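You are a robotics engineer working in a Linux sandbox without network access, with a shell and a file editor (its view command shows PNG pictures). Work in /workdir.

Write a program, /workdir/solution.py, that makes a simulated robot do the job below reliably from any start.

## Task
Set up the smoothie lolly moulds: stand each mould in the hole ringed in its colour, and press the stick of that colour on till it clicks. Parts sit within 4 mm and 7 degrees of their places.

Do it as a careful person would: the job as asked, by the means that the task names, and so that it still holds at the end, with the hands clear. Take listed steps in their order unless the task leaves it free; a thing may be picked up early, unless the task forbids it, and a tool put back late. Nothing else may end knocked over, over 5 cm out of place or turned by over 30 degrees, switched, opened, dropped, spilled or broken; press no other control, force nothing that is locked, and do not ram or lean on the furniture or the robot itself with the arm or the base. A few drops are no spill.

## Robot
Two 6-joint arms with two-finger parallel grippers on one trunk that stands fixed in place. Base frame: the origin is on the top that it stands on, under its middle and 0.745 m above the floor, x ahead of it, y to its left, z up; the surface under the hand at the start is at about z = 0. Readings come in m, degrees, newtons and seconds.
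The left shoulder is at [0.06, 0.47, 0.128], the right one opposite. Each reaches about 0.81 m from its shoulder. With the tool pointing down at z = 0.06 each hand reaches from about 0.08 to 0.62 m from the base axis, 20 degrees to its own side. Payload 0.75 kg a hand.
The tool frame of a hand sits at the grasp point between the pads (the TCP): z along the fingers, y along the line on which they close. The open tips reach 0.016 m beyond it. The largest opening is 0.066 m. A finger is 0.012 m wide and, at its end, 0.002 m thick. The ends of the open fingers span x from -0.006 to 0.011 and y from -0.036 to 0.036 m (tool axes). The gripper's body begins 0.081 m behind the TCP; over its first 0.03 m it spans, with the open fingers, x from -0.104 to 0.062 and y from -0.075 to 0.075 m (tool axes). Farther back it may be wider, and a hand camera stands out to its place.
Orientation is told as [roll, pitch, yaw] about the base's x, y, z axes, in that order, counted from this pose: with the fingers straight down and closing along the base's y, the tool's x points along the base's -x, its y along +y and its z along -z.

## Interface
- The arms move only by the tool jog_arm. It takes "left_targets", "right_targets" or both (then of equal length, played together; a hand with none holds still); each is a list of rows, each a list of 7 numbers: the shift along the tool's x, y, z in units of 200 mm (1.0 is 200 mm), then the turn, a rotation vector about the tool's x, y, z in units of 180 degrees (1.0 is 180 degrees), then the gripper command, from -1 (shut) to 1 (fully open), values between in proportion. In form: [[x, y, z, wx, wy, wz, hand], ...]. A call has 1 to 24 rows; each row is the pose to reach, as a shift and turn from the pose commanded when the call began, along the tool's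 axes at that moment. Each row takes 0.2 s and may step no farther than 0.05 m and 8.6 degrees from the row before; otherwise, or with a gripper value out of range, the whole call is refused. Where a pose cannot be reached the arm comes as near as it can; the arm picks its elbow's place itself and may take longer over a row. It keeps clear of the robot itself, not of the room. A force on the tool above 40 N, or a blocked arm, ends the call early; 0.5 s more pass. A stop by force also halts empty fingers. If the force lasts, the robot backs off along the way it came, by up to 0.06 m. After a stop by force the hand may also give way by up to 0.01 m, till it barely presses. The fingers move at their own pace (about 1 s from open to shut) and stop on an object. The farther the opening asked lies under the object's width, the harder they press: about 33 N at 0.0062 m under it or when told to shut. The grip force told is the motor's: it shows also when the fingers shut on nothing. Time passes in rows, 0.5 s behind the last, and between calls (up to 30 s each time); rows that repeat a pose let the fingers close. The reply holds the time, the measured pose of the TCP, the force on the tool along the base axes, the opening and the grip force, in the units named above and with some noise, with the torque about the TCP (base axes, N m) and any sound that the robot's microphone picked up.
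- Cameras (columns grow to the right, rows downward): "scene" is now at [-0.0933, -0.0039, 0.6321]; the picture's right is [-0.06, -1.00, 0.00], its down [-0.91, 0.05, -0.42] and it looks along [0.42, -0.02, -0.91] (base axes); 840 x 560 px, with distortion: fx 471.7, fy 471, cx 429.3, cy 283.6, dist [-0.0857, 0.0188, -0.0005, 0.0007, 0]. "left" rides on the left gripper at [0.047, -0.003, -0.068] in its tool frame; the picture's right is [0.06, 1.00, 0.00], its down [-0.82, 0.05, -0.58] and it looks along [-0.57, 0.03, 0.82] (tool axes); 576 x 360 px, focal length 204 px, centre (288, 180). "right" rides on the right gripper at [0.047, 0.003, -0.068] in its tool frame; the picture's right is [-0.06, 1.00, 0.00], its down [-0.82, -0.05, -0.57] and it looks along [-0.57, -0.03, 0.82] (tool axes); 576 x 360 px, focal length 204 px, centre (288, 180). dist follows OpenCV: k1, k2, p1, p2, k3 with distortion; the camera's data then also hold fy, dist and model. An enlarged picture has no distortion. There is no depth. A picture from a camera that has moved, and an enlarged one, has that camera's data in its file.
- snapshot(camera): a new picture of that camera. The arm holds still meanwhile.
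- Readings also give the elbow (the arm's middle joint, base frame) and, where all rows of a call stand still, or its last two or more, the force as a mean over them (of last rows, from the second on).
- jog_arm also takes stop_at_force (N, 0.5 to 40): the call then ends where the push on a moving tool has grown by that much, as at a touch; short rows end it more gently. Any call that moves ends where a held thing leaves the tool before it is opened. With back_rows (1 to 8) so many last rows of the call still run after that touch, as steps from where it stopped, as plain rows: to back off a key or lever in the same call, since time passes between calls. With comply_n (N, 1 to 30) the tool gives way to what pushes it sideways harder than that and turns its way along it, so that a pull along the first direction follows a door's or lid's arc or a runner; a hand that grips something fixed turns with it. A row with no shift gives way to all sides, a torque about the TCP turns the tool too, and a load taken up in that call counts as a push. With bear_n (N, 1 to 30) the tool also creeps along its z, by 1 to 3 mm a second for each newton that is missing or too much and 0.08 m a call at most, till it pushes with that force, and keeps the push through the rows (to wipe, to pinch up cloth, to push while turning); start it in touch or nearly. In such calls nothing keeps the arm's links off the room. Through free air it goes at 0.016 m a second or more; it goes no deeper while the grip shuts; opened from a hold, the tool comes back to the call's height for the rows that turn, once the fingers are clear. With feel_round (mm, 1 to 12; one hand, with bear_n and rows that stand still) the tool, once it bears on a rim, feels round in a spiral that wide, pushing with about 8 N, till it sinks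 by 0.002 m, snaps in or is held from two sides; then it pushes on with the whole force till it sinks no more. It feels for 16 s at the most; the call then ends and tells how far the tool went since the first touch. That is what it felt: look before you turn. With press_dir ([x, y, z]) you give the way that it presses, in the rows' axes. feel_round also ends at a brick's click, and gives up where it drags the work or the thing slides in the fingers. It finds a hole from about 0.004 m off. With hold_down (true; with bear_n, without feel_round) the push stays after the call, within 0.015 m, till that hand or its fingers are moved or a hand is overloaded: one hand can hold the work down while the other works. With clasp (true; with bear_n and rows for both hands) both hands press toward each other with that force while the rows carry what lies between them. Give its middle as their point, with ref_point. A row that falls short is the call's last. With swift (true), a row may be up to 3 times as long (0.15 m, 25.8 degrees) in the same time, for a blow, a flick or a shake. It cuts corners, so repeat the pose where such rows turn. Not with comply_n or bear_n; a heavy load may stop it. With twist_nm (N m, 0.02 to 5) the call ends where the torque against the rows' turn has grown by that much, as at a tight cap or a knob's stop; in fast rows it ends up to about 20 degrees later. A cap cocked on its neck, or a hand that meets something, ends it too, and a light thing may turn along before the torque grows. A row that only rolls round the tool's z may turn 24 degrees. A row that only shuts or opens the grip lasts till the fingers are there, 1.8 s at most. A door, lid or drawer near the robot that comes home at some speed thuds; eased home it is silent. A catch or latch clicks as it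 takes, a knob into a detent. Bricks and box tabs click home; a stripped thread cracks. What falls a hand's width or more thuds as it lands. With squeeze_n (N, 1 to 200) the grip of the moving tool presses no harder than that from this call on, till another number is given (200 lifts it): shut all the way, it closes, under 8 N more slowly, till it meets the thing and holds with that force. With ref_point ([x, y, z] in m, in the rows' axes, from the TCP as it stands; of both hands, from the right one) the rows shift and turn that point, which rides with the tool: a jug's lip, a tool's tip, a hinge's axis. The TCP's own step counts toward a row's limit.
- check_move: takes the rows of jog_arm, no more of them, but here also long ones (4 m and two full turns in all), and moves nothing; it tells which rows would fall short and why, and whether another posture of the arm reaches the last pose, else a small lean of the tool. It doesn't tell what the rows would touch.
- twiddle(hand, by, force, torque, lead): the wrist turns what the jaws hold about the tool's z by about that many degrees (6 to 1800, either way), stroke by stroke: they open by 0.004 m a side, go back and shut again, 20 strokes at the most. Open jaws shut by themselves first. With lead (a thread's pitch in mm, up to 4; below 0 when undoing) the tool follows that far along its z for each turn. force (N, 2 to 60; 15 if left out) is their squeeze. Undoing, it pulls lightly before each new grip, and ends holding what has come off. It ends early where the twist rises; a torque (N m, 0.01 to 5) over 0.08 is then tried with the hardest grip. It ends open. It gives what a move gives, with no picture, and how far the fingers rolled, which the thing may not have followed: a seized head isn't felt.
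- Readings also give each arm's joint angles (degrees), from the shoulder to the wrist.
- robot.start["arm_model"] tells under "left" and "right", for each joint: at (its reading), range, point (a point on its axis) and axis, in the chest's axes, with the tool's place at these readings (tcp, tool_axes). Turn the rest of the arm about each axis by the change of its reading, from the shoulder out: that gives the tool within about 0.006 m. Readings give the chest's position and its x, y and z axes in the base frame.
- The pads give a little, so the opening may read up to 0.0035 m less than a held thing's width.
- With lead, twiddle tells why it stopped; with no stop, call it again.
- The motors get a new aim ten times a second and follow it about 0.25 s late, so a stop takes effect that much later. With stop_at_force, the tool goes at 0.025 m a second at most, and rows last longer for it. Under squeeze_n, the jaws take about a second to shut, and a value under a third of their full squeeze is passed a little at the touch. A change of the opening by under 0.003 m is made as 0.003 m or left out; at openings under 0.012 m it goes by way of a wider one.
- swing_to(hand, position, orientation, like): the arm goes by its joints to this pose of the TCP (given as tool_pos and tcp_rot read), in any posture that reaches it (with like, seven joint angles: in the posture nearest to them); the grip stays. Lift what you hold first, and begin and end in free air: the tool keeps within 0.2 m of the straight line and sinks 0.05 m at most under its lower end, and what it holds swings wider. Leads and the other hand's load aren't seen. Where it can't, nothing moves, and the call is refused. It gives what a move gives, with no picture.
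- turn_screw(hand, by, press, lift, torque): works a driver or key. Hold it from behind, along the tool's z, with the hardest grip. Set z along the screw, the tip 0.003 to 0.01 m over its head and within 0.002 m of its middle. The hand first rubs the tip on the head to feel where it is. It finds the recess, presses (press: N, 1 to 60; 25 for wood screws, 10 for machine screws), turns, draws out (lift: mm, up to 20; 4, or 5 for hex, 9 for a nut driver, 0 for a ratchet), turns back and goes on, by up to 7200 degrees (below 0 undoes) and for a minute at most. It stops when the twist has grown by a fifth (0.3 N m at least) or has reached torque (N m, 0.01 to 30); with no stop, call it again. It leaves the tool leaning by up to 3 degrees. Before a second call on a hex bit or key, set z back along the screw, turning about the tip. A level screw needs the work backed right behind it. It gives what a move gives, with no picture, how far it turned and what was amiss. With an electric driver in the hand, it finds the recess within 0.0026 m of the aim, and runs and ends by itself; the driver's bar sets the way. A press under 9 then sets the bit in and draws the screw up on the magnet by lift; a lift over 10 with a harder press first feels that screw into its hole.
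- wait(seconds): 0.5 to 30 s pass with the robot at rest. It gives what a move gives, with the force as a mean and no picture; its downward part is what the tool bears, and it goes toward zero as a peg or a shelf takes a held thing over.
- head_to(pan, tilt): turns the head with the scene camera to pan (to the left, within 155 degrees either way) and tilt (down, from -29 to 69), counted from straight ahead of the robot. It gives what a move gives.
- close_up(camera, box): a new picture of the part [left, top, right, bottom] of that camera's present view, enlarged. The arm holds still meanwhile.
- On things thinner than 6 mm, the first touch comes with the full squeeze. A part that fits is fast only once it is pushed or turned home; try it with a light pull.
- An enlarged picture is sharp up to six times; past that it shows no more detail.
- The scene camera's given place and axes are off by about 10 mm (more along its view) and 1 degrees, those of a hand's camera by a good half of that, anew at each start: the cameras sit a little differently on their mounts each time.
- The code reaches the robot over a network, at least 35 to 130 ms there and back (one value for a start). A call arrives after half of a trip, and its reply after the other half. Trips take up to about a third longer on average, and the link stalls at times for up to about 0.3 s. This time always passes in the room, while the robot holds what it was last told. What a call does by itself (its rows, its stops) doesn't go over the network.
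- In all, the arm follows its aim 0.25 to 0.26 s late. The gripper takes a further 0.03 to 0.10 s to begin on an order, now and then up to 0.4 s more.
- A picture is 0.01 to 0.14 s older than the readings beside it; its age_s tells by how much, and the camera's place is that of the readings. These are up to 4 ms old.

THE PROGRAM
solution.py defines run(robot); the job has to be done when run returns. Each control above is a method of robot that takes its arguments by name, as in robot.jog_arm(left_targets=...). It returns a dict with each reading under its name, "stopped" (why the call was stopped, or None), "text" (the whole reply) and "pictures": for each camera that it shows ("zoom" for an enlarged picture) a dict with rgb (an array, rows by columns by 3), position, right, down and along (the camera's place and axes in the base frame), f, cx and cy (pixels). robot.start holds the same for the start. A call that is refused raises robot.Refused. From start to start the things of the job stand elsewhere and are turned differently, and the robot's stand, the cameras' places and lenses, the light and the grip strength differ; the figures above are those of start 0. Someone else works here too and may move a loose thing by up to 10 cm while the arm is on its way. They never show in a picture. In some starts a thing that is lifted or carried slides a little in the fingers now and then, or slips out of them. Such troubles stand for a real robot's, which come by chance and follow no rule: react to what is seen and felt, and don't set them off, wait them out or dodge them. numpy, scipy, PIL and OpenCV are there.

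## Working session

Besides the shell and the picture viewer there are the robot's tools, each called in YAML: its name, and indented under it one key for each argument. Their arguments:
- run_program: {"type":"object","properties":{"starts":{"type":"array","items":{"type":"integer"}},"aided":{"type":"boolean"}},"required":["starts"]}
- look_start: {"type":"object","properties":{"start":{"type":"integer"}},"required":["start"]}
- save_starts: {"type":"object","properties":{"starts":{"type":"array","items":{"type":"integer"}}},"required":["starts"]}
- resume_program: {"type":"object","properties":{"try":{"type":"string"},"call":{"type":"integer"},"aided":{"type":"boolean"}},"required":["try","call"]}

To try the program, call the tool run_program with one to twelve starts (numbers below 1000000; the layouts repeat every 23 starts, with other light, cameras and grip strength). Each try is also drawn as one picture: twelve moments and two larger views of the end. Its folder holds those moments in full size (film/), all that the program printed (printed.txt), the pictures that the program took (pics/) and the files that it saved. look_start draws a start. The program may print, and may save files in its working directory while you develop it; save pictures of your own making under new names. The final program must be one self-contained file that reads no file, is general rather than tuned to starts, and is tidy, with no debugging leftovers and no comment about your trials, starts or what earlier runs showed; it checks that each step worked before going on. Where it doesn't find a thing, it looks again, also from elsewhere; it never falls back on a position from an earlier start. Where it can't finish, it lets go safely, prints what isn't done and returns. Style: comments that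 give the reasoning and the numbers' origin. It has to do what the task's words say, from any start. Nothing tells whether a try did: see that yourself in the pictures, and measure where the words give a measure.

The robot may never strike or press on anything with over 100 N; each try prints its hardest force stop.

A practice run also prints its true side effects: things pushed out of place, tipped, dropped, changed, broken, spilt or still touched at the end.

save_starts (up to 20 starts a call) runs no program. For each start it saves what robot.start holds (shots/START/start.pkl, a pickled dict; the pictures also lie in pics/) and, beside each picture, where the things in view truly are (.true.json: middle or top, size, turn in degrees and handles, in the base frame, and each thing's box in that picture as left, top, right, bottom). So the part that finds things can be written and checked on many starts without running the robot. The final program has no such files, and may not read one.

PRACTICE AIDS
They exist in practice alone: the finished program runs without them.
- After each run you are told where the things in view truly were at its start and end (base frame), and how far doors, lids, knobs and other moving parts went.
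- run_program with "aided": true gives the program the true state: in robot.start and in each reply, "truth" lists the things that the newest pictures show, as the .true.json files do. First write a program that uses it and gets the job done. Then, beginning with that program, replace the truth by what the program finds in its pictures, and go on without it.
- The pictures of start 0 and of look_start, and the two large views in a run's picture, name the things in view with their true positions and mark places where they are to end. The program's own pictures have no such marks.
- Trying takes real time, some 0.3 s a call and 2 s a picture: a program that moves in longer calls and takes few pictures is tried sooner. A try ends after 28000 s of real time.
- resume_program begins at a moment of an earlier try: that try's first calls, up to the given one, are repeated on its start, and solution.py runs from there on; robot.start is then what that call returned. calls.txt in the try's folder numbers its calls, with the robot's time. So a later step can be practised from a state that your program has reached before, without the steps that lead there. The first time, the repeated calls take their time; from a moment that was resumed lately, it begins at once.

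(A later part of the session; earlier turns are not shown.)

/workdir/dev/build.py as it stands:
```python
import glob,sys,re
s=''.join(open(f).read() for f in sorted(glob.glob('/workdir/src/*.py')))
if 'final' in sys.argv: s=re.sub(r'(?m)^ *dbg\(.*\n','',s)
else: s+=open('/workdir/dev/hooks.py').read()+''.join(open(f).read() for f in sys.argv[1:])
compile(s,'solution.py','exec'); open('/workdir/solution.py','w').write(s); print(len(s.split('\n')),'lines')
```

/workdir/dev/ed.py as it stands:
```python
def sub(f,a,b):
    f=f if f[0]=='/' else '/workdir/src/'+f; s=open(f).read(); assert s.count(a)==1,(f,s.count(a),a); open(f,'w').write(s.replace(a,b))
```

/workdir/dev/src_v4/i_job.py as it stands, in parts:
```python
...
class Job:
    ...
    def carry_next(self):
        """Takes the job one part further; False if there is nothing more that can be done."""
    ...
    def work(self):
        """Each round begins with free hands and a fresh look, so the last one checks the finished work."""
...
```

```bash
cd /workdir; cat src/g_plan.py
```

```text
# --------------------------------------------------------------------------
# Choosing grasps and routes that reach, and that touch nothing.
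# --------------------------------------------------------------------------

PAD = np.array([0.0026, 0.0, 0.0])  # the middle of the pads lies beside the TCP
TAKING_GAP, LEAVING_GAP = 0.018, 0.010  # how much wider than a part the fingers open
LAST_RESORT = 10  # the cost of a pose with no margin; an easy pose costs 0, an awkward one about 3
PICK_RISE = 0.07  # high enough for a look at the part, and to draw a stick's blade from its socket


def raised(pose, height):
    return shifted(pose, UP * height)


def hand_spheres(opening):
    """The hand as spheres (x, y, z, radius) in the tool's frame, from the robot's description.

    The radii are the room that is asked for: little at the fingers, more at the body.
    """
    spheres = []
    for back in np.linspace(0, 0.096, 17):
        xs = max(-0.004 - 0.36 * back, -0.03), 0.009 + 0.2 * back
        ys = opening / 2, opening / 2 + 0.002 + 0.42 * back
        spheres += [(x, side * y, 0.0163 - back, 0.002) for x in (xs[0], sum(xs) / 2, xs[1]) for y in ys for side in (-1, 1)]
    boxes = (((-0.038, -0.078, -0.115), (0.038, 0.078, -0.081), 0.007),  # the fingers' rail
             ((-0.108, -0.035, -0.160), (-0.040, 0.035, -0.085), 0.007),  # the bracket on its back
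             ((0.038, -0.014, -0.105), (0.062, 0.014, -0.059), 0.005))  # the camera
    for low, high, radius in boxes:
        axes = [np.linspace(a, b, int((b - a) / 0.019) + 2) for a, b in zip(low, high)]
        spheres += [point + (radius,) for point in itertools.product(*axes) if np.isin(point, low + high).any()]
    return np.array(spheres + [(0, 0, z, 0.045) for z in (-0.14, -0.17, -0.2)])


class Planner:
    """Plans for one arm among the things of the scene."""

    def __init__(self, arm, scene):
        self.arm, self.scene = arm, scene
        self.hands = {}

    def clearance(self, joints, opening, but=(), load=None):
        """The least room round the hand, the forearm and a load (its points in the tool's frame), up to 0.03."""
        opening = round(opening, 3)
        if opening not in self.hands:
            self.hands[opening] = hand_spheres(opening)
        hand = self.hands[opening] if load is None else np.vstack([self.hands[opening], np.c_[load, np.zeros(len(load))]])
        pose, points, _ = self.arm.chain.forward(joints + self.arm.zeros)
        forearm = apply(self.arm.foot, np.linspace(points[4], points[2], 8))
        centres = np.vstack([apply(self.arm.foot @ pose @ self.arm.tip, hand[:, :3]), forearm])
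        radii = np.r_[hand[:, 3], [0.045] * len(forearm)]
        distance = room(centres, self.scene.solids(but) + self.scene.robot_parts, 0.03 + radii)
        return min((np.minimum(distance, centres[:, 2]) - radii).min(), 0.03)

    def strain(self, joints):
        """What a posture costs: a stretched elbow or wrist aims poorly, and a joint near its end has no reserve.

        The last degrees of each range are kept for the corrections that a close look will ask for.
        """
        kept = np.array([2.5, 2, 9, 2, 4, 4])
        reserve = np.minimum(joints - self.arm.limits[:, 0], self.arm.limits[:, 1] - joints) - kept
        return ((np.clip(1 - reserve / [5, 15, 30, 15, 25, 20], 0, 1) ** 2).sum() * 2.5
                + LAST_RESORT * max((-reserve / kept).max(), 0))

    def near_foot(self, joints):
        """Here the robot keeps more room to itself than its shape suggests, so it has to be asked."""
        points = apply(self.arm.chain.pose(joints), [[0, 0, 0], [0, 0, -0.1]]) - self.arm.shoulder
        return points[0, 2] < 0.1 and np.hypot(points[:, 0], points[:, 1]).min() < 0.225

    def column(self, pose, rise, opening, but):
        """The cost of going straight down to a pose from that far above it; infinite if it cannot be done."""
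        postures = [self.arm.solve(raised(pose, height)) for height in np.linspace(rise, 0, 4)]
        if any(joints is None for joints in postures) or np.abs(np.diff(postures, axis=0)).max() > 25:
            return math.inf
        least = 0.03
        for joints in postures[::-1]:
            least = min(least, self.clearance(joints, opening, but))
            if least < -0.0015:
                return math.inf
        if self.near_foot(postures[-1]):
            nearer = self.arm.solve(shifted(pose, 0.006 * unit(self.arm.shoulder * [1, 1, 0] - pose[:3, 3]) - 0.003 * UP))
            if nearer is None or not self.arm.permits([*np.linspace(self.arm.joints, postures[0], 19)[1:], *postures, nearer]):
                return math.inf
        return max(map(self.strain, postures)) + 3 * (max(0.008 - least, 0) / 0.008) ** 2 + LAST_RESORT * max(-least / 0.0015, 0)

    def route(self, goal):
        """Joint postures from here to the goal that keep 15 mm from everything, by way of higher poses if need be."""
        arm, start = self.arm, self.arm.joints
        load = None if arm.held is None else apply(arm.hold, np.vstack(arm.held.pieces)[::4])

        def room_at(joints):
            if tuple(joints) not in rooms:
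                rooms[tuple(joints)] = self.clearance(joints, max(arm.opening, arm.aim_opening), (arm.held,), load)
            return rooms[tuple(joints)]

        def detours(joints):
            pose = arm.pose_at(joints)
            inward = unit((arm.shoulder - pose[:3, 3]) * [1, 1, 0])
            options = [arm.solve(shifted(pose, UP * rise + inward * pull))
                       for rise in (0, 0.03, 0.06, 0.1, 0.15) for pull in (0, 0.06, 0.14) if rise or pull]
            return [joints] + [option for option in options if option is not None and abs(option[5] - joints[5]) < 90]

        def leg(a, b):
            far = np.linalg.norm(arm.pose_at(a)[:3, 3] - arm.pose_at(b)[:3, 3])
            count = int(max(far / 0.022, np.abs(b - a).max() / 4, np.abs(b - a)[[0, 3, 5]].sum() / 7)) + 1
            return [] if a is b else list(np.linspace(a, b, count + 1)[1:])

        def free(a, b):
            if (id(a), id(b)) not in checked:
                checked[id(a), id(b)] = all(step_free(*step) for step in zip([a] + leg(a, b), leg(a, b)))
            return checked[id(a), id(b)]

        def step_free(a, b):
            """A step is as long as a handle is wide, so near a thing the postures within it count too."""
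            if min(room_at(a), room_at(b)) >= 0.028:
                return True
            return all(room_at(joints) >= wanted(joints) for joints in np.linspace(b, a, 4, endpoint=False))

        def wanted(joints):
            """Near its two ends the route may be as tight as they are."""
            place = arm.pose_at(joints)[:3, 3]
            return min([0.015] + [tight - 0.002 + 0.1 * np.linalg.norm(place - end) for end, tight in ends])

        rooms, checked = {}, {}
        ends = [(arm.pose_at(joints)[:3, 3], room_at(joints)) for joints in (start, goal)]
        pairs = itertools.product(detours(start), detours(goal))
        for a, b in sorted(pairs, key=lambda p: sum(np.linalg.norm(d) for d in (p[0] - start, p[1] - p[0], goal - p[1]))):
            if free(start, a) and free(b, goal) and free(a, b):
                path = leg(start, a) + leg(a, b) + leg(b, goal)
                if not any(map(self.near_foot, path)) or arm.permits(path):
                    return path
        raise Setback(f"the {arm.side} arm finds no free route")

    def travel(self, pose):
        goal = self.arm.solve(pose)
        if goal is None:
            raise Setback(f"the {self.arm.side} arm cannot reach that far")
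        self.arm.follow(self.route(goal))

    def best_pose(self, poses, rise, opening, but):
        """Of (extra cost, pose) pairs, the cheapest to go down to, with its whole cost."""
        best = (math.inf, None)
        for extra, pose in sorted(poses, key=lambda entry: entry[0]):
            if extra >= best[0]:
                break
            best = min(best, (extra + self.column(pose, rise, opening, but), pose), key=lambda entry: entry[0])
        return best

    def twist(self, pose):
        """A small cost for a hand that is turned far from the line of its arm."""
        joints = self.arm.solve(pose)
        return math.inf if joints is None else (joints[5] / 120) ** 2 + (joints[3] / 60) ** 2 + min(self.strain(joints), 5) / 2

    def view_poses(self, count):
        """Poses, as different as can be, from which the hand's camera sees all the rings."""
        arm, stand = self.arm, self.scene.stand
        holes = apply(stand.pose, HOLES)
        steps = np.linspace(-0.18, 0.18, 7)
        options = []
        for heading, lean, x, y, z in itertools.product(range(0, 360, 40), (0, 25), steps, steps, (0.2, 0.26)):
            pose = frame(aimed(heading, lean), stand.pose[:3, 3] * [1, 1, 0] + [x, y, z])
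            arm.lens.pose = pose @ arm.mount
            spots = arm.lens.project(holes) / [arm.lens.width, arm.lens.height]
            # The fingers cover the picture's lower part; from over 0.3 m the rings are too thin.
            if (spots > 0.15).all() and (spots < (0.85, 0.62)).all() and np.linalg.norm(arm.lens.pose[:3, 3] - stand.pose[:3, 3]) < 0.31:
                joints = arm.solve(pose)
                if joints is not None and self.strain(joints) < 1 and abs(joints[5]) < 130:
                    options.append(joints)
        chosen, weights = [], np.array([2, 1.5, 1.5, 1.5, 1.5, 0.5])
        while options and len(chosen) < count:
            gaps = [min(np.linalg.norm((joints - other) * weights) for other in chosen) if chosen
                    else -np.linalg.norm(joints[3:] - arm.joints[3:]) for joints in options]
            joints = options.pop(int(np.argmax(gaps)))
            if self.clearance(joints, FULL_OPENING) > 0.028:
                chosen.append(joints)
        return chosen[:1] + sorted(chosen[1:], key=lambda joints: joints[5])


class Grasp:
    """A family of holds on a part for one arm. Its cost is a lower bound until it has been checked."""

    def __init__(self, planner, part, number, width, family):
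        self.planner, self.part, self.width = planner, part, width
        self.name = planner, number
        # A grasp that has failed on this part gives way to the next best.
        self.unchecked = [(extra + planner.twist(pose) + 1.5 * part.failures[self.name], pose) for extra, pose in family]
        self.cost, self.pose = min(self.unchecked, key=lambda entry: entry[0])

    def check(self):
        """Picks the family's best pose that the hand can go down to, and gives its cost."""
        if self.unchecked:
            self.cost, self.pose = self.planner.best_pose(self.unchecked, PICK_RISE, self.width + TAKING_GAP, (self.part,))
            self.unchecked = None
        return self.cost


def rim_pinch(stick, roll, side):
    """Where a fallen stick's handle is boxed in, its tray still stands out. The tips stop 2 mm short of the plug."""
    axis = stick.pose[:3, 2]
    out = turn(axis * math.radians(roll)) @ unit(UP - axis * axis[2])
    rot = np.c_[side * np.cross(out, axis), side * axis, -out]
    return frame(rot, apply(stick.pose, [0, 0, TRAY_HEIGHT / 2]) + out * (PLUG_RADIUS + 0.002 + 0.016) - rot @ PAD)


def grasp_families(part):
    """Ways to take a part: its width there, and (cost, tool pose) pairs that hold it alike but for its spin."""

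    def pose(along, heading, lean, back=0.0):
        rot = aimed(heading, lean)
        return frame(rot, apply(part.pose, [0, 0, along]) - rot @ (PAD + [0, 0, back]))

    best, width, _ = part.grips[0]
    tilt = tilt_of(part.pose)
    if tilt > 15:
        # Leaning towards the part's lower end shares the quarter turn between taking and
        # setting down. The part is taken with the very tips, to spare the table.
        towards = heading_of(part.pose, 2) + 180
        families = [(width, [(cost, pose(along, towards + flip, lean * sign, 0.005 if width > 2 * NECK_RADIUS else 0.009))])
                    for along, width, cost in part.grips for lean in (35, 45, 25, 55, 12, 0, -15, -30)
                    for flip, sign in ((0, 1), (180, -1))
                    if part.kind == "mould" or tilt - lean < 103]  # else the fingers would meet the tray
        if part.kind == "stick" and 45 < tilt < 155:
            families += [(TRAY_HEIGHT, [(4, rim_pinch(part, roll, side))]) for roll in (0, 25, -25, 50, -50) for side in (1, -1)]
        return families
    leans = (0, 12, 24, 36, 45)
    if part.kind == "mould":
        return [(width, [((lean / 25) ** 2, pose(best, heading, lean)) for heading in range(0, 360, 15)]) for lean in leans]
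    broad = heading_of(part.pose) + 90
    return [(2 * half, [((lean / 25) ** 2 + narrow, pose(best, broad + spin + flip, lean)) for flip in (0, 180)])
            for narrow, spin, half in zip((0, 3), (0, 90), HANDLE_HALF) for lean in leans]


def grasps(planners, part):
    """The grasps that are within an arm's reach, the most promising first."""
    found = [Grasp(planner, part, number, *family) for number, family in enumerate(grasp_families(part)) for planner in planners]
    return sorted((grasp for grasp in found if grasp.cost < math.inf), key=lambda grasp: grasp.cost)


class Goal:
    """A place for a part: its pose there, how far above that it is free, and what it goes into."""

    def __init__(self, part, pose, rise, into=None):
        self.part, self.pose, self.rise, self.into = part, pose, rise, into
        self.costs = {}

    def distance(self, pose):
        """How far off the place is; one where the part would lie counts as farther."""
        return np.linalg.norm(self.pose[:3, 3] - pose[:3, 3]) + 0.2 * (tilt_of(self.pose) > 45)

    def is_free(self, scene):
        """Whether no other part is in the way down to it."""
        points = apply(self.pose, np.vstack(self.part.pieces)[::4] * [0.9, 0.9, 1])
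        points = np.vstack([points + UP * height for height in np.arange(0, self.rise, 0.01)])
        return room(points, [part for part in scene.parts() if part not in (self.part, self.into)]).min() > 0

    def release(self, planner, width, hold):
        """The cost and the tool's pose for the best of the spins that leave the part looking the same."""
        spins = range(0, 360, 360 if tilt_of(self.pose) > 45 else 15 if self.part.kind == "mould" else 180)
        poses = [self.pose @ frame(yawed(spin)) @ inverse(hold) for spin in spins]
        return planner.best_pose([(planner.twist(pose), pose) for pose in poses], self.rise, width + LEAVING_GAP, (self.part,))

    def best_carry(self, options, bound=math.inf):
        """The cost of the cheapest carry to this place and its grasp, if that is under the bound."""
        best = None
        for grasp in options:
            if grasp.cost < bound:
                # Setting down depends on the hold alone, not on where the part was taken.
                hold = inverse(grasp.pose) @ self.part.pose
                key = grasp.planner, grasp.width, *np.round(np.r_[hold[:3, 2] * 30, hold[:3, 3] * 500])
                if key not in self.costs:
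                    self.costs[key] = self.release(grasp.planner, grasp.width, hold)[0]
                if grasp.cost + self.costs[key] < bound and grasp.check() + self.costs[key] < bound:
                    bound, best = grasp.cost + self.costs[key], grasp
        return bound if best else math.inf, best


def seat(scene, part):
    """Where a part belongs: a mould on the stand's floor, a stick on its mould, facing the front."""
    stand, mould = scene.stand, scene.moulds[part.colour]
    mouth = raised(stand.pose @ frame(None, stand.holes[part.colour]), STAND_FLOOR + MOULD_LENGTH - STAND_TOP)
    if part.kind != "stick":
        return Goal(part, mouth, STAND_TOP - STAND_FLOOR + 0.012, stand)
    return Goal(part, frame(mouth[:3, :3], mould.pose[:3, 3]), BLADE_DEPTH + 0.012, mould)


def spare_goals(scene, part):
    """Places where a part can wait for a new grasp: free sockets for a stick, free ground for a mould."""
    if part.kind == "stick":
        goals = [Goal(part, frame(scene.board.pose[:3, :3] @ yawed(yaw), socket), BLADE_DEPTH + 0.012)
                 for yaw in (0, 90, 30, -30, 60, -60) for socket in scene.sockets]
        goals = [goal for goal in goals if goal.is_free(scene)]
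    else:
        goals = [Goal(part, frame(None, point + UP * MOULD_LENGTH), 0.03) for point in scene.free_ground(part, 0.025)]
    if tilt_of(part.pose) > 45:
        # What lies may be laid down again, turned so that an arm can stand it up.
        tilt, height = min(part.rests, key=lambda rest: abs(rest[0] - tilt_of(part.pose)))
        level = yawed(-heading_of(part.pose, 2)) @ part.pose[:3, :3]
        level = swing(level[:, 2], turn([0, math.radians(tilt), 0])[:, 2]) @ level
        size = (part.bounds[1, 2] - part.bounds[0, 2]) / 2 + 0.007
        for point, heading in itertools.product(list(scene.free_ground(part, size))[::2], range(0, 360, 45)):
            rot = yawed(heading) @ level
            goals.append(Goal(part, frame(rot, point + UP * height - rot @ part.bounds.mean(axis=0) * [1, 1, 0]), 0.03))
    return goals
```

```bash
cd /workdir; cat src/h_job.py src/i_job.py
```

```text
# --------------------------------------------------------------------------
# Taking a part and setting it down, with a look before every close move.
# --------------------------------------------------------------------------

PUSHES = range(6, 31, 4)  # push fits go home under 6 to 30 N


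class Handler(Planner):
    """The steps of the job for one arm. Each raises a Setback if its check fails."""

    def __init__(self, arm, scene):
        super().__init__(arm, scene)
        self.origin = None  # where the held part was taken

    def park(self):
        """Out of the head's view of the work, and out of the other arm's way."""
        arm = self.arm
        pose = frame(aimed(0), (0.30, math.copysign(0.50, arm.shoulder[1]), 0.27))
        if np.linalg.norm(arm.pose[:3, 3] - pose[:3, 3]) > 0.03:
            if self.scene.stand is None:
                arm.glide(pose, 0.025)
            else:
                self.travel(pose)

    def calibrate(self):
        """Looks at the rings from several postures, to learn how far the arm's readings are off."""
        arm, stand = self.arm, self.scene.stand
        arm.aim_opening = FULL_OPENING
        arm.set_errors(np.zeros(18))
        views, sightings = [], []
        for joints in self.view_poses(7):
            arm.follow(self.route(joints))
            views.append(arm.look())
            if len(views) == 1:
                arm.find_mount(views)
            view, screens = arm.seen_from(views[-1], arm.pose), self.scene.screens(stand)
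            start = slide_onto(view, stand, stand.pose, (), 0.05)[0]
            rough = fit([view], stand, stand.pose, (6, 6, 0.03, 0.03), start=start, reach=0.016)
            view.pose = stand.pose @ inverse(rough.pose) @ view.pose
            if rough.good(0.3):
                stand.read_colours(view, stand.pose)
            found = fit([view], stand, stand.pose, (6, 6, 0.03, 0.03), screens, reach=0.004)
            dbg("sight", arm.side, rough, found)
            if found.good(0.6, 50):
                # The joints' play adds about 0.1 degrees and 0.4 mm to what the picture leaves open.
                doubt = np.linalg.inv(found.information) + np.diag([math.radians(0.1) ** 2] * 3 + [0.0004 ** 2] * 3)
                camera = stand.pose @ inverse(found.pose) @ view.pose
                sightings.append((arm.joints, camera, np.linalg.inv(np.linalg.cholesky(doubt)), stand.pose[:3, 3]))
                arm.calibrate(sightings)
        if not arm.find_mount(views) or len(sightings) < 4:
            raise Setback(f"the {arm.side} hand's camera did not see enough")
        misses = arm.calibrate(sightings)
        dbg("calibrated", arm.side, misses, arm.errors, (arm.mount - arm.told_mount)[:3, 3] * 1000)
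        if np.median(misses) > 3:
            raise Setback(f"the {arm.side} hand's pictures do not agree")

    def search(self):
        """Looks down from the hand, here and there, for the parts that the head does not see."""
        arm, scene = self.arm, self.scene
        side = math.copysign(1, arm.shoulder[1])
        for x, y, heading in ((0.25, 0.1, -60), (0.1, 0.15, -90), (0.38, 0.25, -20), (0.38, 0.55, 20), (0.15, 0.72, 70)):
            joints = arm.solve(frame(aimed(side * heading, 20), (x, side * y, 0.26)))
            if scene.missing() and joints is not None and self.clearance(joints, FULL_OPENING) > 0.025:
                arm.aim_opening = FULL_OPENING
                arm.follow(self.route(joints))
                scene.locate_missing(Camera(arm.look))

    def spot(self, part, lean=1.0):
        """Finds a resting part in a picture from the hand, near where it is expected."""
        view, screens = self.arm.look(), self.scene.screens(part)
        starts = part.pose, slide_onto(view, part, part.pose, screens, 0.012)[0]
        found = max((fit([view], part, part.pose, (lean, 12, 0.008, 0.002), screens, start) for start in starts),
                    key=lambda found: found.quality)
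        dbg("spot", part, found)
        part.doubted = not found.good(0.5, 30)
        if part.doubted:
            raise Setback(f"the {part} is not where it was expected")
        part.pose = found.pose

    def check_hold(self, view):
        """Measures how the part sits in the fingers. They leave it free to slide and to swing between the pads."""
        arm, part, tool = self.arm, self.arm.held, self.arm.pose
        if arm.has_lost():
            raise Setback(f"the {part} slipped out of the fingers")
        shape, screens = Pinched(part, arm.hold), self.scene.screens(part)
        best = fit([view], shape, tool @ arm.hold, (1.5, 1, 0.003, 0.003), screens, reach=0.005)
        if not best.good(0.85):
            moved = []
            for degrees, slide in itertools.product((0, 8, -8, 18, -18, 30, -30, 45, -45), (0, -0.006, 0.006, 0.012)):
                swung = tool @ frame(None, PAD) @ frame(turn([0, math.radians(degrees), 0])) @ frame(None, -PAD) @ arm.hold
                moved.append(fit([view], shape, raised(swung, slide), (4, 2, 0.005, 0.005), screens, reach=0.005))
            # The hold that was known is given up only for one that fits clearly better.
            other = max(moved, key=lambda found: found.quality)
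            best = other if other.quality > best.quality + 0.15 else best
        dbg("hold", part, best, inverse(tool) @ best.pose)
        if not best.good(0.45):
            raise Setback(f"the {part} does not sit right in the fingers")
        arm.hold, part.pose = inverse(tool) @ best.pose, best.pose

    def closed_on(self, part):
        """The hold that the shut fingers give: they centre the part, and square a handle to their pads."""
        arm = self.arm
        hold = inverse(arm.pose) @ part.pose
        axis, origin = hold[:3, 2], hold[:3, 3]
        if part.kind != "mould" and arm.held_width > TRAY_HEIGHT:
            face = hold[:3, int(arm.opening > sum(HANDLE_HALF) - 0.0015)]
            spin = (angle_about(axis, face, np.array([0.0, 1.0, 0.0])) + 90) % 180 - 90
            hold = hold @ frame(yawed(spin))
        nearest = origin + axis * ((PAD - origin) @ axis)
        return shifted(hold, [0, -nearest[1], 0])

    def rise(self, height):
        """Straight up by that much, or as far as the arm reaches. A move after a push may end low and is repeated."""
        arm = self.arm
        top = raised(arm.pose, height)
        for _ in range(2):
            for short in np.arange(0, top[2, 3] - arm.pose[2, 3] - 0.006, 0.01):
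                path = arm.line(arm.pose, arm.joints, raised(top, -short), 0.01)
                if path and min(self.clearance(joints, arm.opening, self.scene.parts()) for joints in path[-3:]) > -0.002:
                    arm.follow(path)
                    break

    def take(self, part, grasp):
        arm, hold = self.arm, inverse(grasp.pose) @ part.pose
        arm.aim_opening = grasp.width + TAKING_GAP
        self.travel(raised(grasp.pose, PICK_RISE))
        self.spot(part)
        arm.glide(raised(part.pose @ inverse(hold), PICK_RISE / 2), 0.01)
        self.spot(part)
        pose = part.pose @ inverse(hold)
        arm.settle(raised(pose, PICK_RISE / 2), level=0.0012, height=0.01)
        arm.glide(pose, 0.01, tolerance=0.008)
        arm.settle(pose, level=0.0012, height=0.0012)
        dbg("at grasp", (pose - arm.pose)[:3, 3] * 1000)
        # A mould's thin collar is spared; anywhere else the full grip is needed to keep a part from swinging.
        arm.grip(SHUT, squeeze_n=20 if grasp.width > 2 * NECK_RADIUS else 200)
        dbg("gripped", arm.opening, arm.link.reading[arm.side + "_finger_force"])
        # The pads give, and a mould's collar does too: the opening reads up to 5 mm less than the width.
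        arm.held_width = grasp.width
        if not -0.009 < arm.opening - grasp.width < 0.005 or arm.has_lost():
            arm.grip(grasp.width + TAKING_GAP)
            raise Setback(f"the fingers missed the {part}")
        self.origin = Goal(part, part.pose, PICK_RISE)
        arm.held, arm.hold = part, self.closed_on(part)
        self.rise(PICK_RISE)
        self.check_hold(arm.look())

    def aim(self, goal, planned):
        """The tool's pose, near the planned one, that puts the held part at its goal.

        Both are measured in one picture, so that the errors of arm and camera cancel.
        """
        arm, view, target, place = self.arm, self.arm.look(), goal.into, goal.pose[:3, 3]
        self.check_hold(view)
        if target is not None:
            found = fit([view], target, target.pose, (0.5, 0.5, 0.003, 0.002), self.scene.screens(target), reach=0.005)
            dbg("goal", target, found)
            if found.good(0.45, 20):
                place = apply(found.pose @ inverse(target.pose), place)
            elif found.sought >= 40:
                raise Setback(f"the place for the {goal.part} is not as expected")
        would_be = planned @ arm.hold
        return frame(swing(would_be[:3, 2], goal.pose[:3, 2]) @ would_be[:3, :3], place) @ inverse(arm.hold)

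    def put(self, goal):
        arm, part = self.arm, goal.part
        pose = goal.release(self, arm.held_width, arm.hold)[1]
        if pose is None:
            raise Setback(f"the {part} cannot be set down there as it sits in the fingers")
        self.travel(raised(pose, goal.rise))
        pose = self.aim(goal, pose)
        arm.settle(raised(pose, goal.rise - 0.004), apply(arm.hold, [0, 0, part.bounds[0, 2]]), 0.001, 0.003)
        dbg("over goal", (raised(pose, goal.rise - 0.004) - arm.pose)[:3, 3] * 1000)
        if isinstance(goal.into, Mould):
            self.press(goal, pose)
            part = arm.held = self.scene.join(goal.into, part)
        else:
            self.lower(goal, pose)
        self.let_go()
        # It may have slid in the fingers since the last look, but it has come to rest on its goal all the same.
        part.pose = frame(swing(part.pose[:3, 2], goal.pose[:3, 2]) @ part.pose[:3, :3], goal.pose[:3, 3])
        self.spot(part, lean=3.0)

    def lower(self, goal, pose):
        """Down to 1 mm over the goal: the last look comes when the part's end is already in its hole."""
        arm, part = self.arm, goal.part
        if goal.into is not None:
            arm.glide(raised(pose, 0.02), 0.008, tolerance=0.008)
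            pose = self.aim(goal, pose)
            if part.pose[2, 3] > goal.pose[2, 3] + 0.03:
                raise Setback(f"the {part} caught on the edge of its hole")
            arm.settle(raised(pose, 0.02), apply(arm.hold, [0, 0, -0.06]), 0.0007, 0.003)
        arm.glide(raised(pose, 0.002), 0.006, tolerance=0.008)
        arm.settle(raised(pose, 0.001), apply(arm.hold, part.middle), 0.001, 0.001, 3)
        dbg("set down", (raised(pose, 0.001) - arm.pose)[:3, 3] * 1000)

    def press(self, goal, pose):
        """Brings the plug to the mouth and bears down till it snaps; if it does not, lifts it and aims anew."""
        arm = self.arm
        arm.link.heard.clear()
        for feel in ({}, {}, {"feel_round": 3}):
            arm.glide(raised(pose, 0.035), 0.008, tolerance=0.008)
            pose = self.aim(goal, pose)
            arm.settle(raised(pose, PLUG_DEPTH + 0.004), arm.hold[:3, 3], 0.0005, 0.0015)
            arm.glide(raised(pose, 0.004), 0.002)
            dbg("entered", (arm.pose - pose)[:3, 3] * 1000)
            arm.bear(PUSHES[0], **feel)
            dbg("pressed", PUSHES[0], (arm.pose - pose)[:3, 3] * 1000, arm.link.heard)
            # More force is tried only on a plug that is in the mouth.
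            # The soft wrist gives way sideways and would tilt the mould, so each push steers back.
            for force in PUSHES[1:]:
                if "snap" not in arm.link.heard and arm.pose[2, 3] - pose[2, 3] < PLUG_DEPTH - 0.002:
                    arm.bear(force, over=pose)
                    dbg("pressed", force, (arm.pose - pose)[:3, 3] * 1000, arm.link.heard)
            arm.ease_off()
            if "snap" in arm.link.heard:
                return
        raise Setback(f"the {goal.part} did not click")

    def let_go(self):
        """Opens the fingers and lifts them well over the part before anything moves sideways."""
        arm = self.arm
        arm.held.pose = arm.pose @ arm.hold
        arm.held = None
        arm.grip(arm.held_width + LEAVING_GAP)
        self.rise(0.06)

    def back_off(self):
        """Up, till the fingers and their load are over the tallest thing."""
        arm = self.arm
        if arm.held:
            arm.link.call("wait", seconds=1)  # the time that the fingers take to shut if they are empty
            if arm.has_lost():
                arm.held.pose, arm.held = None, None
        points = np.vstack([[[0, 0, 0.016]]] + ([apply(arm.hold, np.vstack(arm.held.pieces))] if arm.held else []))
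        self.rise(STAND_FLOOR + MOULD_LENGTH + HANDLE_TOP + 0.02 - apply(arm.pose, points)[:, 2].min())

    def set_aside(self):
        """Puts the held part back where it was, or else on the nearest free spot."""
        arm, part = self.arm, self.arm.held
        self.check_hold(arm.look())
        for goal in [self.origin] + sorted(spare_goals(self.scene, part), key=lambda goal: goal.distance(arm.pose))[:150]:
            if goal.is_free(self.scene) and goal.release(self, arm.held_width, arm.hold)[0] < LAST_RESORT:
                return self.put(goal)
        raise Setback(f"there is no place to put the {part} down")

    def lay_down(self):
        """The last resort: opens the fingers with their load just over a free spot."""
        arm, part = self.arm, self.arm.held
        depth = max(arm.pose[2, 3] - apply(arm.pose @ arm.hold, np.vstack(part.pieces))[:, 2].min(), 0.02)
        for point in sorted(self.scene.free_ground(part, 0.05), key=lambda point: np.linalg.norm(point - arm.pose[:3, 3])):
            pose = frame(arm.pose[:3, :3], point + UP * (depth + 0.005))
            if self.column(pose, 0.05, arm.held_width + LEAVING_GAP, (part,)) < LAST_RESORT:
                self.travel(raised(pose, 0.05))
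                arm.glide(pose, 0.008)
                break
        self.let_go()
        part.pose = None


# --------------------------------------------------------------------------
# The job.
# --------------------------------------------------------------------------

class Job:
    def __init__(self, robot):
        self.link = Link(robot)
        arms = [Arm(self.link, side) for side in ("left", "right")]
        self.scene = Scene(self.link, arms)
        self.handlers = [Handler(arm, self.scene) for arm in arms]
        self.head = robot.start["head pan, tilt"]
        self.carries = collections.Counter()
        self.searches = 0

    def in_place(self, mould):
        """A little within the task's 4 mm and 7 degrees, measured at the mouth, where a lean shows most."""
        if mould.pose is None:
            return False
        return np.linalg.norm((mould.pose - seat(self.scene, mould).pose)[:3, 3]) < 0.004 and tilt_of(mould.pose) < 6

    def to_do(self):
        """Moulds before sticks and the back row first, as on the leaflet; in a row, the far end first.

        So a hand that has to lean never reaches over what it has already set down.
        """
        scene = self.scene
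        for parts in ([mould for mould in scene.moulds.values() if not self.in_place(mould)],
                      [stick for stick in scene.sticks.values() if self.in_place(scene.moulds[stick.colour])]):
            parts = [part for part in parts if part.pose is not None and self.carries[part] < 8]
            side = np.sign(sum(part.pose[1, 3] - scene.stand.pose[1, 3] for part in parts))
            yield from sorted(parts, key=lambda part: (COLOURS.index(part.colour) // 3, side * seat(scene, part).pose[1, 3]))

    def plan(self, part):
        """The grasp and the goal: the part's seat, or else a spot from which that is easier with a new grasp."""
        goal, now = seat(self.scene, part), part.pose
        options = sorted((grasp for grasp in grasps(self.handlers, part) if grasp.check() < math.inf),
                         key=lambda grasp: grasp.cost)
        if not options or not goal.is_free(self.scene):
            return None, None
        best = goal.best_carry(options) + (goal,)
        between = frame(None, (now[:3, 3] + goal.pose[:3, 3]) / 2)
        # A second carry has its own risks, counted as 3. The longer the search, the less it asks for.
        for count, spot in enumerate(sorted(spare_goals(self.scene, part), key=lambda spot: spot.distance(between))):
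            if best[0] < max(8, options[0].cost + 6) + count / 100:
                break
            first, grasp = spot.best_carry(options[:12], best[0] - 3)
            if grasp:
                part.pose = spot.pose
                second = goal.best_carry(grasps(self.handlers, part), best[0] - 3 - first)[0]
                part.pose = now
                best = min(best, (first + 3 + second, grasp, spot), key=lambda entry: entry[0])
        return best[1:]

    def carry_next(self):
        """Takes the job one part further; False if there is nothing more that can be done."""
        for part in self.to_do():
            grasp, goal = self.plan(part)
            if grasp:
                break
        else:
            return False
        handler = grasp.planner
        self.make_room_for(handler)
        dbg("carry", part, handler.arm.side, grasp.cost, grasp.pose, goal.pose)
        self.carries[part] += 1
        try:
            handler.take(part, grasp)
            handler.put(goal)
        except Setback:
            part.failures[grasp.name] += 1
            raise
        return True

    def clear_hands(self):
        for handler in self.handlers:
            for way in (handler.set_aside, handler.lay_down):
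                handler.back_off()
                if handler.arm.held:
                    try:
                        way()
                    except Setback as setback:
                        dbg("SETBACK", setback)
                        print(setback)
        for handler in self.handlers:
            handler.park()

    def calibrate(self):
        """Both arms, while the rings are still free. It holds only if the stand has stayed where it was."""
        for handler in self.handlers:
            if not handler.arm.calibrated:
                handler.calibrate()
                handler.park()
                if self.scene.track_stand(Camera(self.scene.head_picture)) > 0.002:
                    raise Setback("the stand has been moved")
                handler.arm.calibrated = True

    def look_round(self, find):
        """Turns the head to each side and ahead till the search succeeds, and then back."""
        pan, tilt = self.head
        for left, up in ((35, 5), (-35, 5), (0, 20), (80, 0), (-80, 0)):
            self.link.call("head_to", pan=pan + left, tilt=tilt - up)
            if find(Camera(self.scene.head_picture)):
                break
        self.link.call("head_to", pan=pan, tilt=tilt)

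    def search(self):
        """A part that has not been found may be in any move's way, so it is sought before the work goes on."""
        self.searches += 1
        self.look_round(self.scene.locate_missing)
        for handler in self.handlers:
            handler.search()
            handler.park()

    def make_room_for(self, handler):
        for other in self.handlers:
            if other is not handler:
                other.park()

    def work(self):
        """Each round begins with free hands and a fresh look, so the last one checks the finished work."""
        for _ in range(20):
            try:
                self.clear_hands()
                if self.scene.stand is None and not self.scene.level_on_stand(Camera(self.scene.head_picture)):
                    self.look_round(self.scene.level_on_stand)
                    if self.scene.stand is None:
                        return
                self.scene.survey()
                self.calibrate()
                if self.scene.missing() and self.searches < 3:
                    self.search()
                if not self.carry_next():
                    return
                while self.carry_next():
                    pass
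            except Setback as setback:
                dbg("SETBACK", setback)
                print(setback)
        self.clear_hands()

    def not_done(self):
        moulds = [mould for mould in self.scene.moulds.values() if not self.in_place(mould)]
        return [str(part) for part in moulds + list(self.scene.sticks.values())]


def run(robot):
    job = Job(robot)
    try:
        job.work()
    except Setback as setback:
        print(setback)
    left = job.not_done()
    print("Not done: " + ", ".join(left) if left else "All six moulds stand in their holes, with their sticks clicked on.")
```

```bash
cd /workdir; cat dev/hooks.py; cat dev/ev.sh; cat dev/t_tumble3.py; ls runs | tail -12
```

```text
# ======================= development hooks =======================
import pickle, traceback, time, os
_LOG = []; STATE = dict(n=0, truth={}, job=None, pic=0, quiet=False)
np.set_printoptions(suppress=True, linewidth=200, precision=1)
def desc4(p):
    lean = angle_between(p[:3, 2], -UP) * (1 if p[2, 0] <= 0 else -1)
    return f"{np.round(p[:3,3]*1000,1)} h{heading_of(p,1)-90:.0f}/l{lean:.1f}"
def _fmt(a, prev):
    if isinstance(a, Fit):
        s = f"q{a.quality:.2f} n{a.count}"
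        if getattr(prev, "pose", 0) is None: s += f" tilt{tilt_of(a.pose):.1f}"
        if getattr(prev, "pose", None) is not None: s += f" d{np.round((a.pose-prev.pose)[:3,3]*1000,1)} tilt{tilt_of(a.pose):.1f}"
        if hasattr(prev, "kind"):
            t = STATE["truth"].get(f"{prev.colour} lolly {prev.kind.replace('lolly','stick')}"); j = STATE["job"]; st = STATE["truth"].get("lolly stand")
            if t and st:
                c = apply(a.pose, [0, 0, -.043 if prev.kind == "mould" else -.008]); sp = j.scene.stand.pose
                c = yawed(-heading_of(sp)) @ (c - sp[:3, 3]) + np.r_[st["centre"][:2], .062]
                s += f" TRUE-err{np.round((c-t['centre'])*1000,1)} t{t['tilt']}"
        return s
    if hasattr(a, "kind"): return f"{a.colour}-{a.kind}"
    if isinstance(a, Stand): return "stand"
    if isinstance(a, np.ndarray) and a.shape == (4, 4): return desc4(a)
    if isinstance(a, str) and "clock" in a:
        return " | ".join(l for l in a.split("\n") if not any(k in l for k in ("_tool_pos", "_tcp_rot", "joint", "elbow", "chest", "head pan", "_torque", "truth", "_width", "finger_force")))
    if isinstance(a, float): return f"{a:.4g}"
    return str(a)
_fit0 = fit
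def fit(views, thing, prior, spread, others=(), start=None, reach=0.006):
    f = _fit0(views, thing, prior, spread, others, start, reach); f.args = (views[-1], thing, prior, spread, others); return f
def _plain(o): return dict({k: v for k, v in o.__dict__.items() if k not in ("members", "failures")}, cls=type(o).__name__)
def _case(tag, f):
    v, thing, prior, spread, others = f.args; thing = getattr(thing, "part", thing); j = STATE["job"]; st = STATE["truth"].get("lolly stand")
    t = STATE["truth"].get(f"{thing.colour} lolly {thing.kind.replace('lolly','stick')}") if hasattr(thing, "kind") else None
    with open("cases.pkl", "ab") as out:
        pickle.dump(dict(tag=tag, n=v.n, pose=v.pose, blinds=v.blinds, gap=v.gap, thing=_plain(thing), prior=prior, spread=spread, others=[_plain(o) for o in others],
                         found=f.pose, truth=t, st=st, stand=j.scene.stand.pose), out)
_view0 = View.__init__
def _view1(self, p): _view0(self, p); self.n = STATE["n"]
View.__init__ = _view1
def dbg(*args):
    if STATE.get("out"):
        for a in args:
            if isinstance(a, Fit) and args[0] not in ("sight", "stand", "guess"): _case(args[0], a)
    if args[0] == "SETBACK" and STATE.get("out"):
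        STATE.setdefault("sb", []).append(str(args[1]))
        if STATE["sb"].count(str(args[1])) >= 4 or len(STATE["sb"]) > 12: raise RuntimeError("dev stop: " + str(args[1]))
    line = f"[{STATE['n']} p{STATE['pic']}] " + " ".join(_fmt(a, args[i - 1] if i else None) for i, a in enumerate(args))
    if STATE.get("out"): STATE["out"].write(line + "\n"); STATE["out"].flush()
    elif not STATE["quiet"]: print(line)
class _Spy:
    def __init__(s, robot):
        s.robot, s.start, s.Refused = robot, robot.start, robot.Refused; s.note("start", None, robot.start)
    def note(s, name, k, r):
        for t in r.get("truth") or []:
            if isinstance(t, dict):
                o = STATE["truth"].get(t["name"]); STATE["truth"][t["name"]] = t; j = STATE["job"]
                held = [f"{h.arm.held.colour} lolly" for h in j.handlers if h.arm.held] if j and hasattr(j, "handlers") else []
                if o and "centre" in t and "towel" not in t["name"] and not any(t["name"].startswith(h) for h in held) and (np.linalg.norm(np.subtract(o["centre"], t["centre"])) > 0.005 or abs(o.get("tilt", 0) - t.get("tilt", 0)) > 4):
                    dbg("MOVED", t["name"], name, o["centre"], o.get("tilt"), o.get("yaw"), "->", t["centre"], t.get("tilt"), t.get("yaw"))
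        if STATE.get("out"):
            c = dict(r); c["pictures"] = {n: dict(p, rgb=cv2.imencode(".png", p["rgb"], [cv2.IMWRITE_PNG_COMPRESSION, 1])[1]) for n, p in r.get("pictures", {}).items()}
            with open("log.pkl", "ab") as f: pickle.dump((name, k, c), f)
    def __getattr__(s, name):
        def call(**k):
            STATE["n"] += 1
            try: r = getattr(s.robot, name)(**k)
            except s.Refused as e:
                s.note(name, k, dict(refused=str(e))); raise
            STATE["pic"] += bool(r.get("pictures")); s.note(name, k, r)
            if r.get("stopped") or r.get("heard", "snap") not in ("snap", None): dbg("EVENT", name, r.get("stopped"), r.get("heard"))
            return r
        return call
_init = Job.__init__
def _new_init(self, robot): STATE["job"] = self; _init(self, robot)
Job.__init__ = _new_init
_run = run
def run(robot):
    STATE["out"] = open("dbg.txt", "w"); t = time.process_time()
    try: _run(_Spy(robot))
    except Exception: dbg(traceback.format_exc()); print(traceback.format_exc()[-400:])
    dbg("END cpu", time.process_time() - t, "clock", STATE["job"].link.reading["clock"])
import io, base64, zlib
class _P(pickle.Pickler):
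    def persistent_id(s, o):
        if isinstance(o, type) and globals().get(o.__name__) is o and o.__module__ == __name__: return "cls:" + o.__name__
        if isinstance(o, _Spy): return "robot"
        if isinstance(o, np.ndarray) and o.size > 100000: return "big"
_carry = Job.carry_next
def _carry_saving(self):
    if STATE.get("out"):
        with open(f"state{STATE['n']}.pkl", "wb") as f:
            r = self.link.reading; self.link.reading = dict(r, pictures={}); _P(f).dump(self); self.link.reading = r
    return _carry(self)
Job.carry_next = _carry_saving
def _resumed(robot, blob):
    class U(pickle.Unpickler):
        def persistent_load(s, i): return robot if i == "robot" else None if i == "big" else globals()[i[4:]]
    job = STATE["job"] = U(io.BytesIO(zlib.decompress(base64.b64decode(blob)))).load(); job.link.reading = robot.start
    return job
# ev.sh run start [pattern] [width]
grep -E "${3:-SETBACK|entered|pressed|carry|END|Trace|Error}" /workdir/runs/0$1_start$2/dbg.txt | sed 's/left_wrist[^|]*|//; s/left_mean[^|]*|//; s/right_wrist_force[^|]*|//; s/right_mean[^|]*|//; s/ h0\/l-*180.0//' | cut -c1-${4:-150}
from t_tumble import *
for run in sys.argv[1:]:
    for run,n,sc,part,v,c,t in cases(run):
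        r=sc.tumbled(v,part,v.project(c))
        if not r: print(run,'not found'); continue
        print('   true',t['tilt'],round(r[0][1].quality,2),round(r[0][0],4),np.round((apply(r[0][1].pose,[0,0,-.008])-c)*1000))
        if t['tilt']<10: continue
        part.pose=r[0][1].pose; j=sc.job
        if run=='18_94':
            m=sc.moulds['green']; f=fit([v],m,m.pose,(2,5,.003,.001),sc.screens(m),reach=.004); print('mould under it',f.quality,f.count)
        for late in (1,):
            if late:
                for s in list(sc.sticks.values()):
                    if s is not part and s.pose is not None and tilt_of(s.pose)<10: s.pose=seat(sc,s).pose; sc.join(sc.moulds[s.colour],s)
            t0=time.time(); G=[g for g in grasps(j.handlers,part)]; ok=[g for g in G if g.check()<math.inf]; g,goal=j.plan(part)
            print(run,'late' if late else 'now',f'tilt{tilt_of(part.pose):.0f} h{heading_of(part.pose,2):.0f}',len(G),len(ok),g and (g.planner.arm.side,float(round(g.cost,1)),g.width,desc4(g.pose),goal.into is not None,np.round(goal.pose[:3,3],2),round(tilt_of(goal.pose))),f'{time.time()-t0:.0f}s')
025_start1001
025_start101
025_start1068
025_start1097
026_start1012
026_start1013
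026_start1015
026_start1018
026_start1021
026_start1023
026_start1026
026_start1029
```

```bash
cd /workdir/dev; cp -r ../src src_v5; python3 - <<'E'
from ed import sub
sub('i_job.py','''                while self.carry_next():
                    pass
            except Setback as setback:
''','''                while self.carry_next():
                    pass
            except (Setback, ValueError) as setback:  # a fit to a picture that shows nothing ends in the latter
''')
sub('i_job.py','''        job.work()
    except Setback as setback:''','''        job.work()
    except (Setback, ValueError) as setback:''')
E
cd ..; python3 dev/build.py; grep -n "x_drop\|deliberate" solution.py | head
```

```text
2138 lines
```

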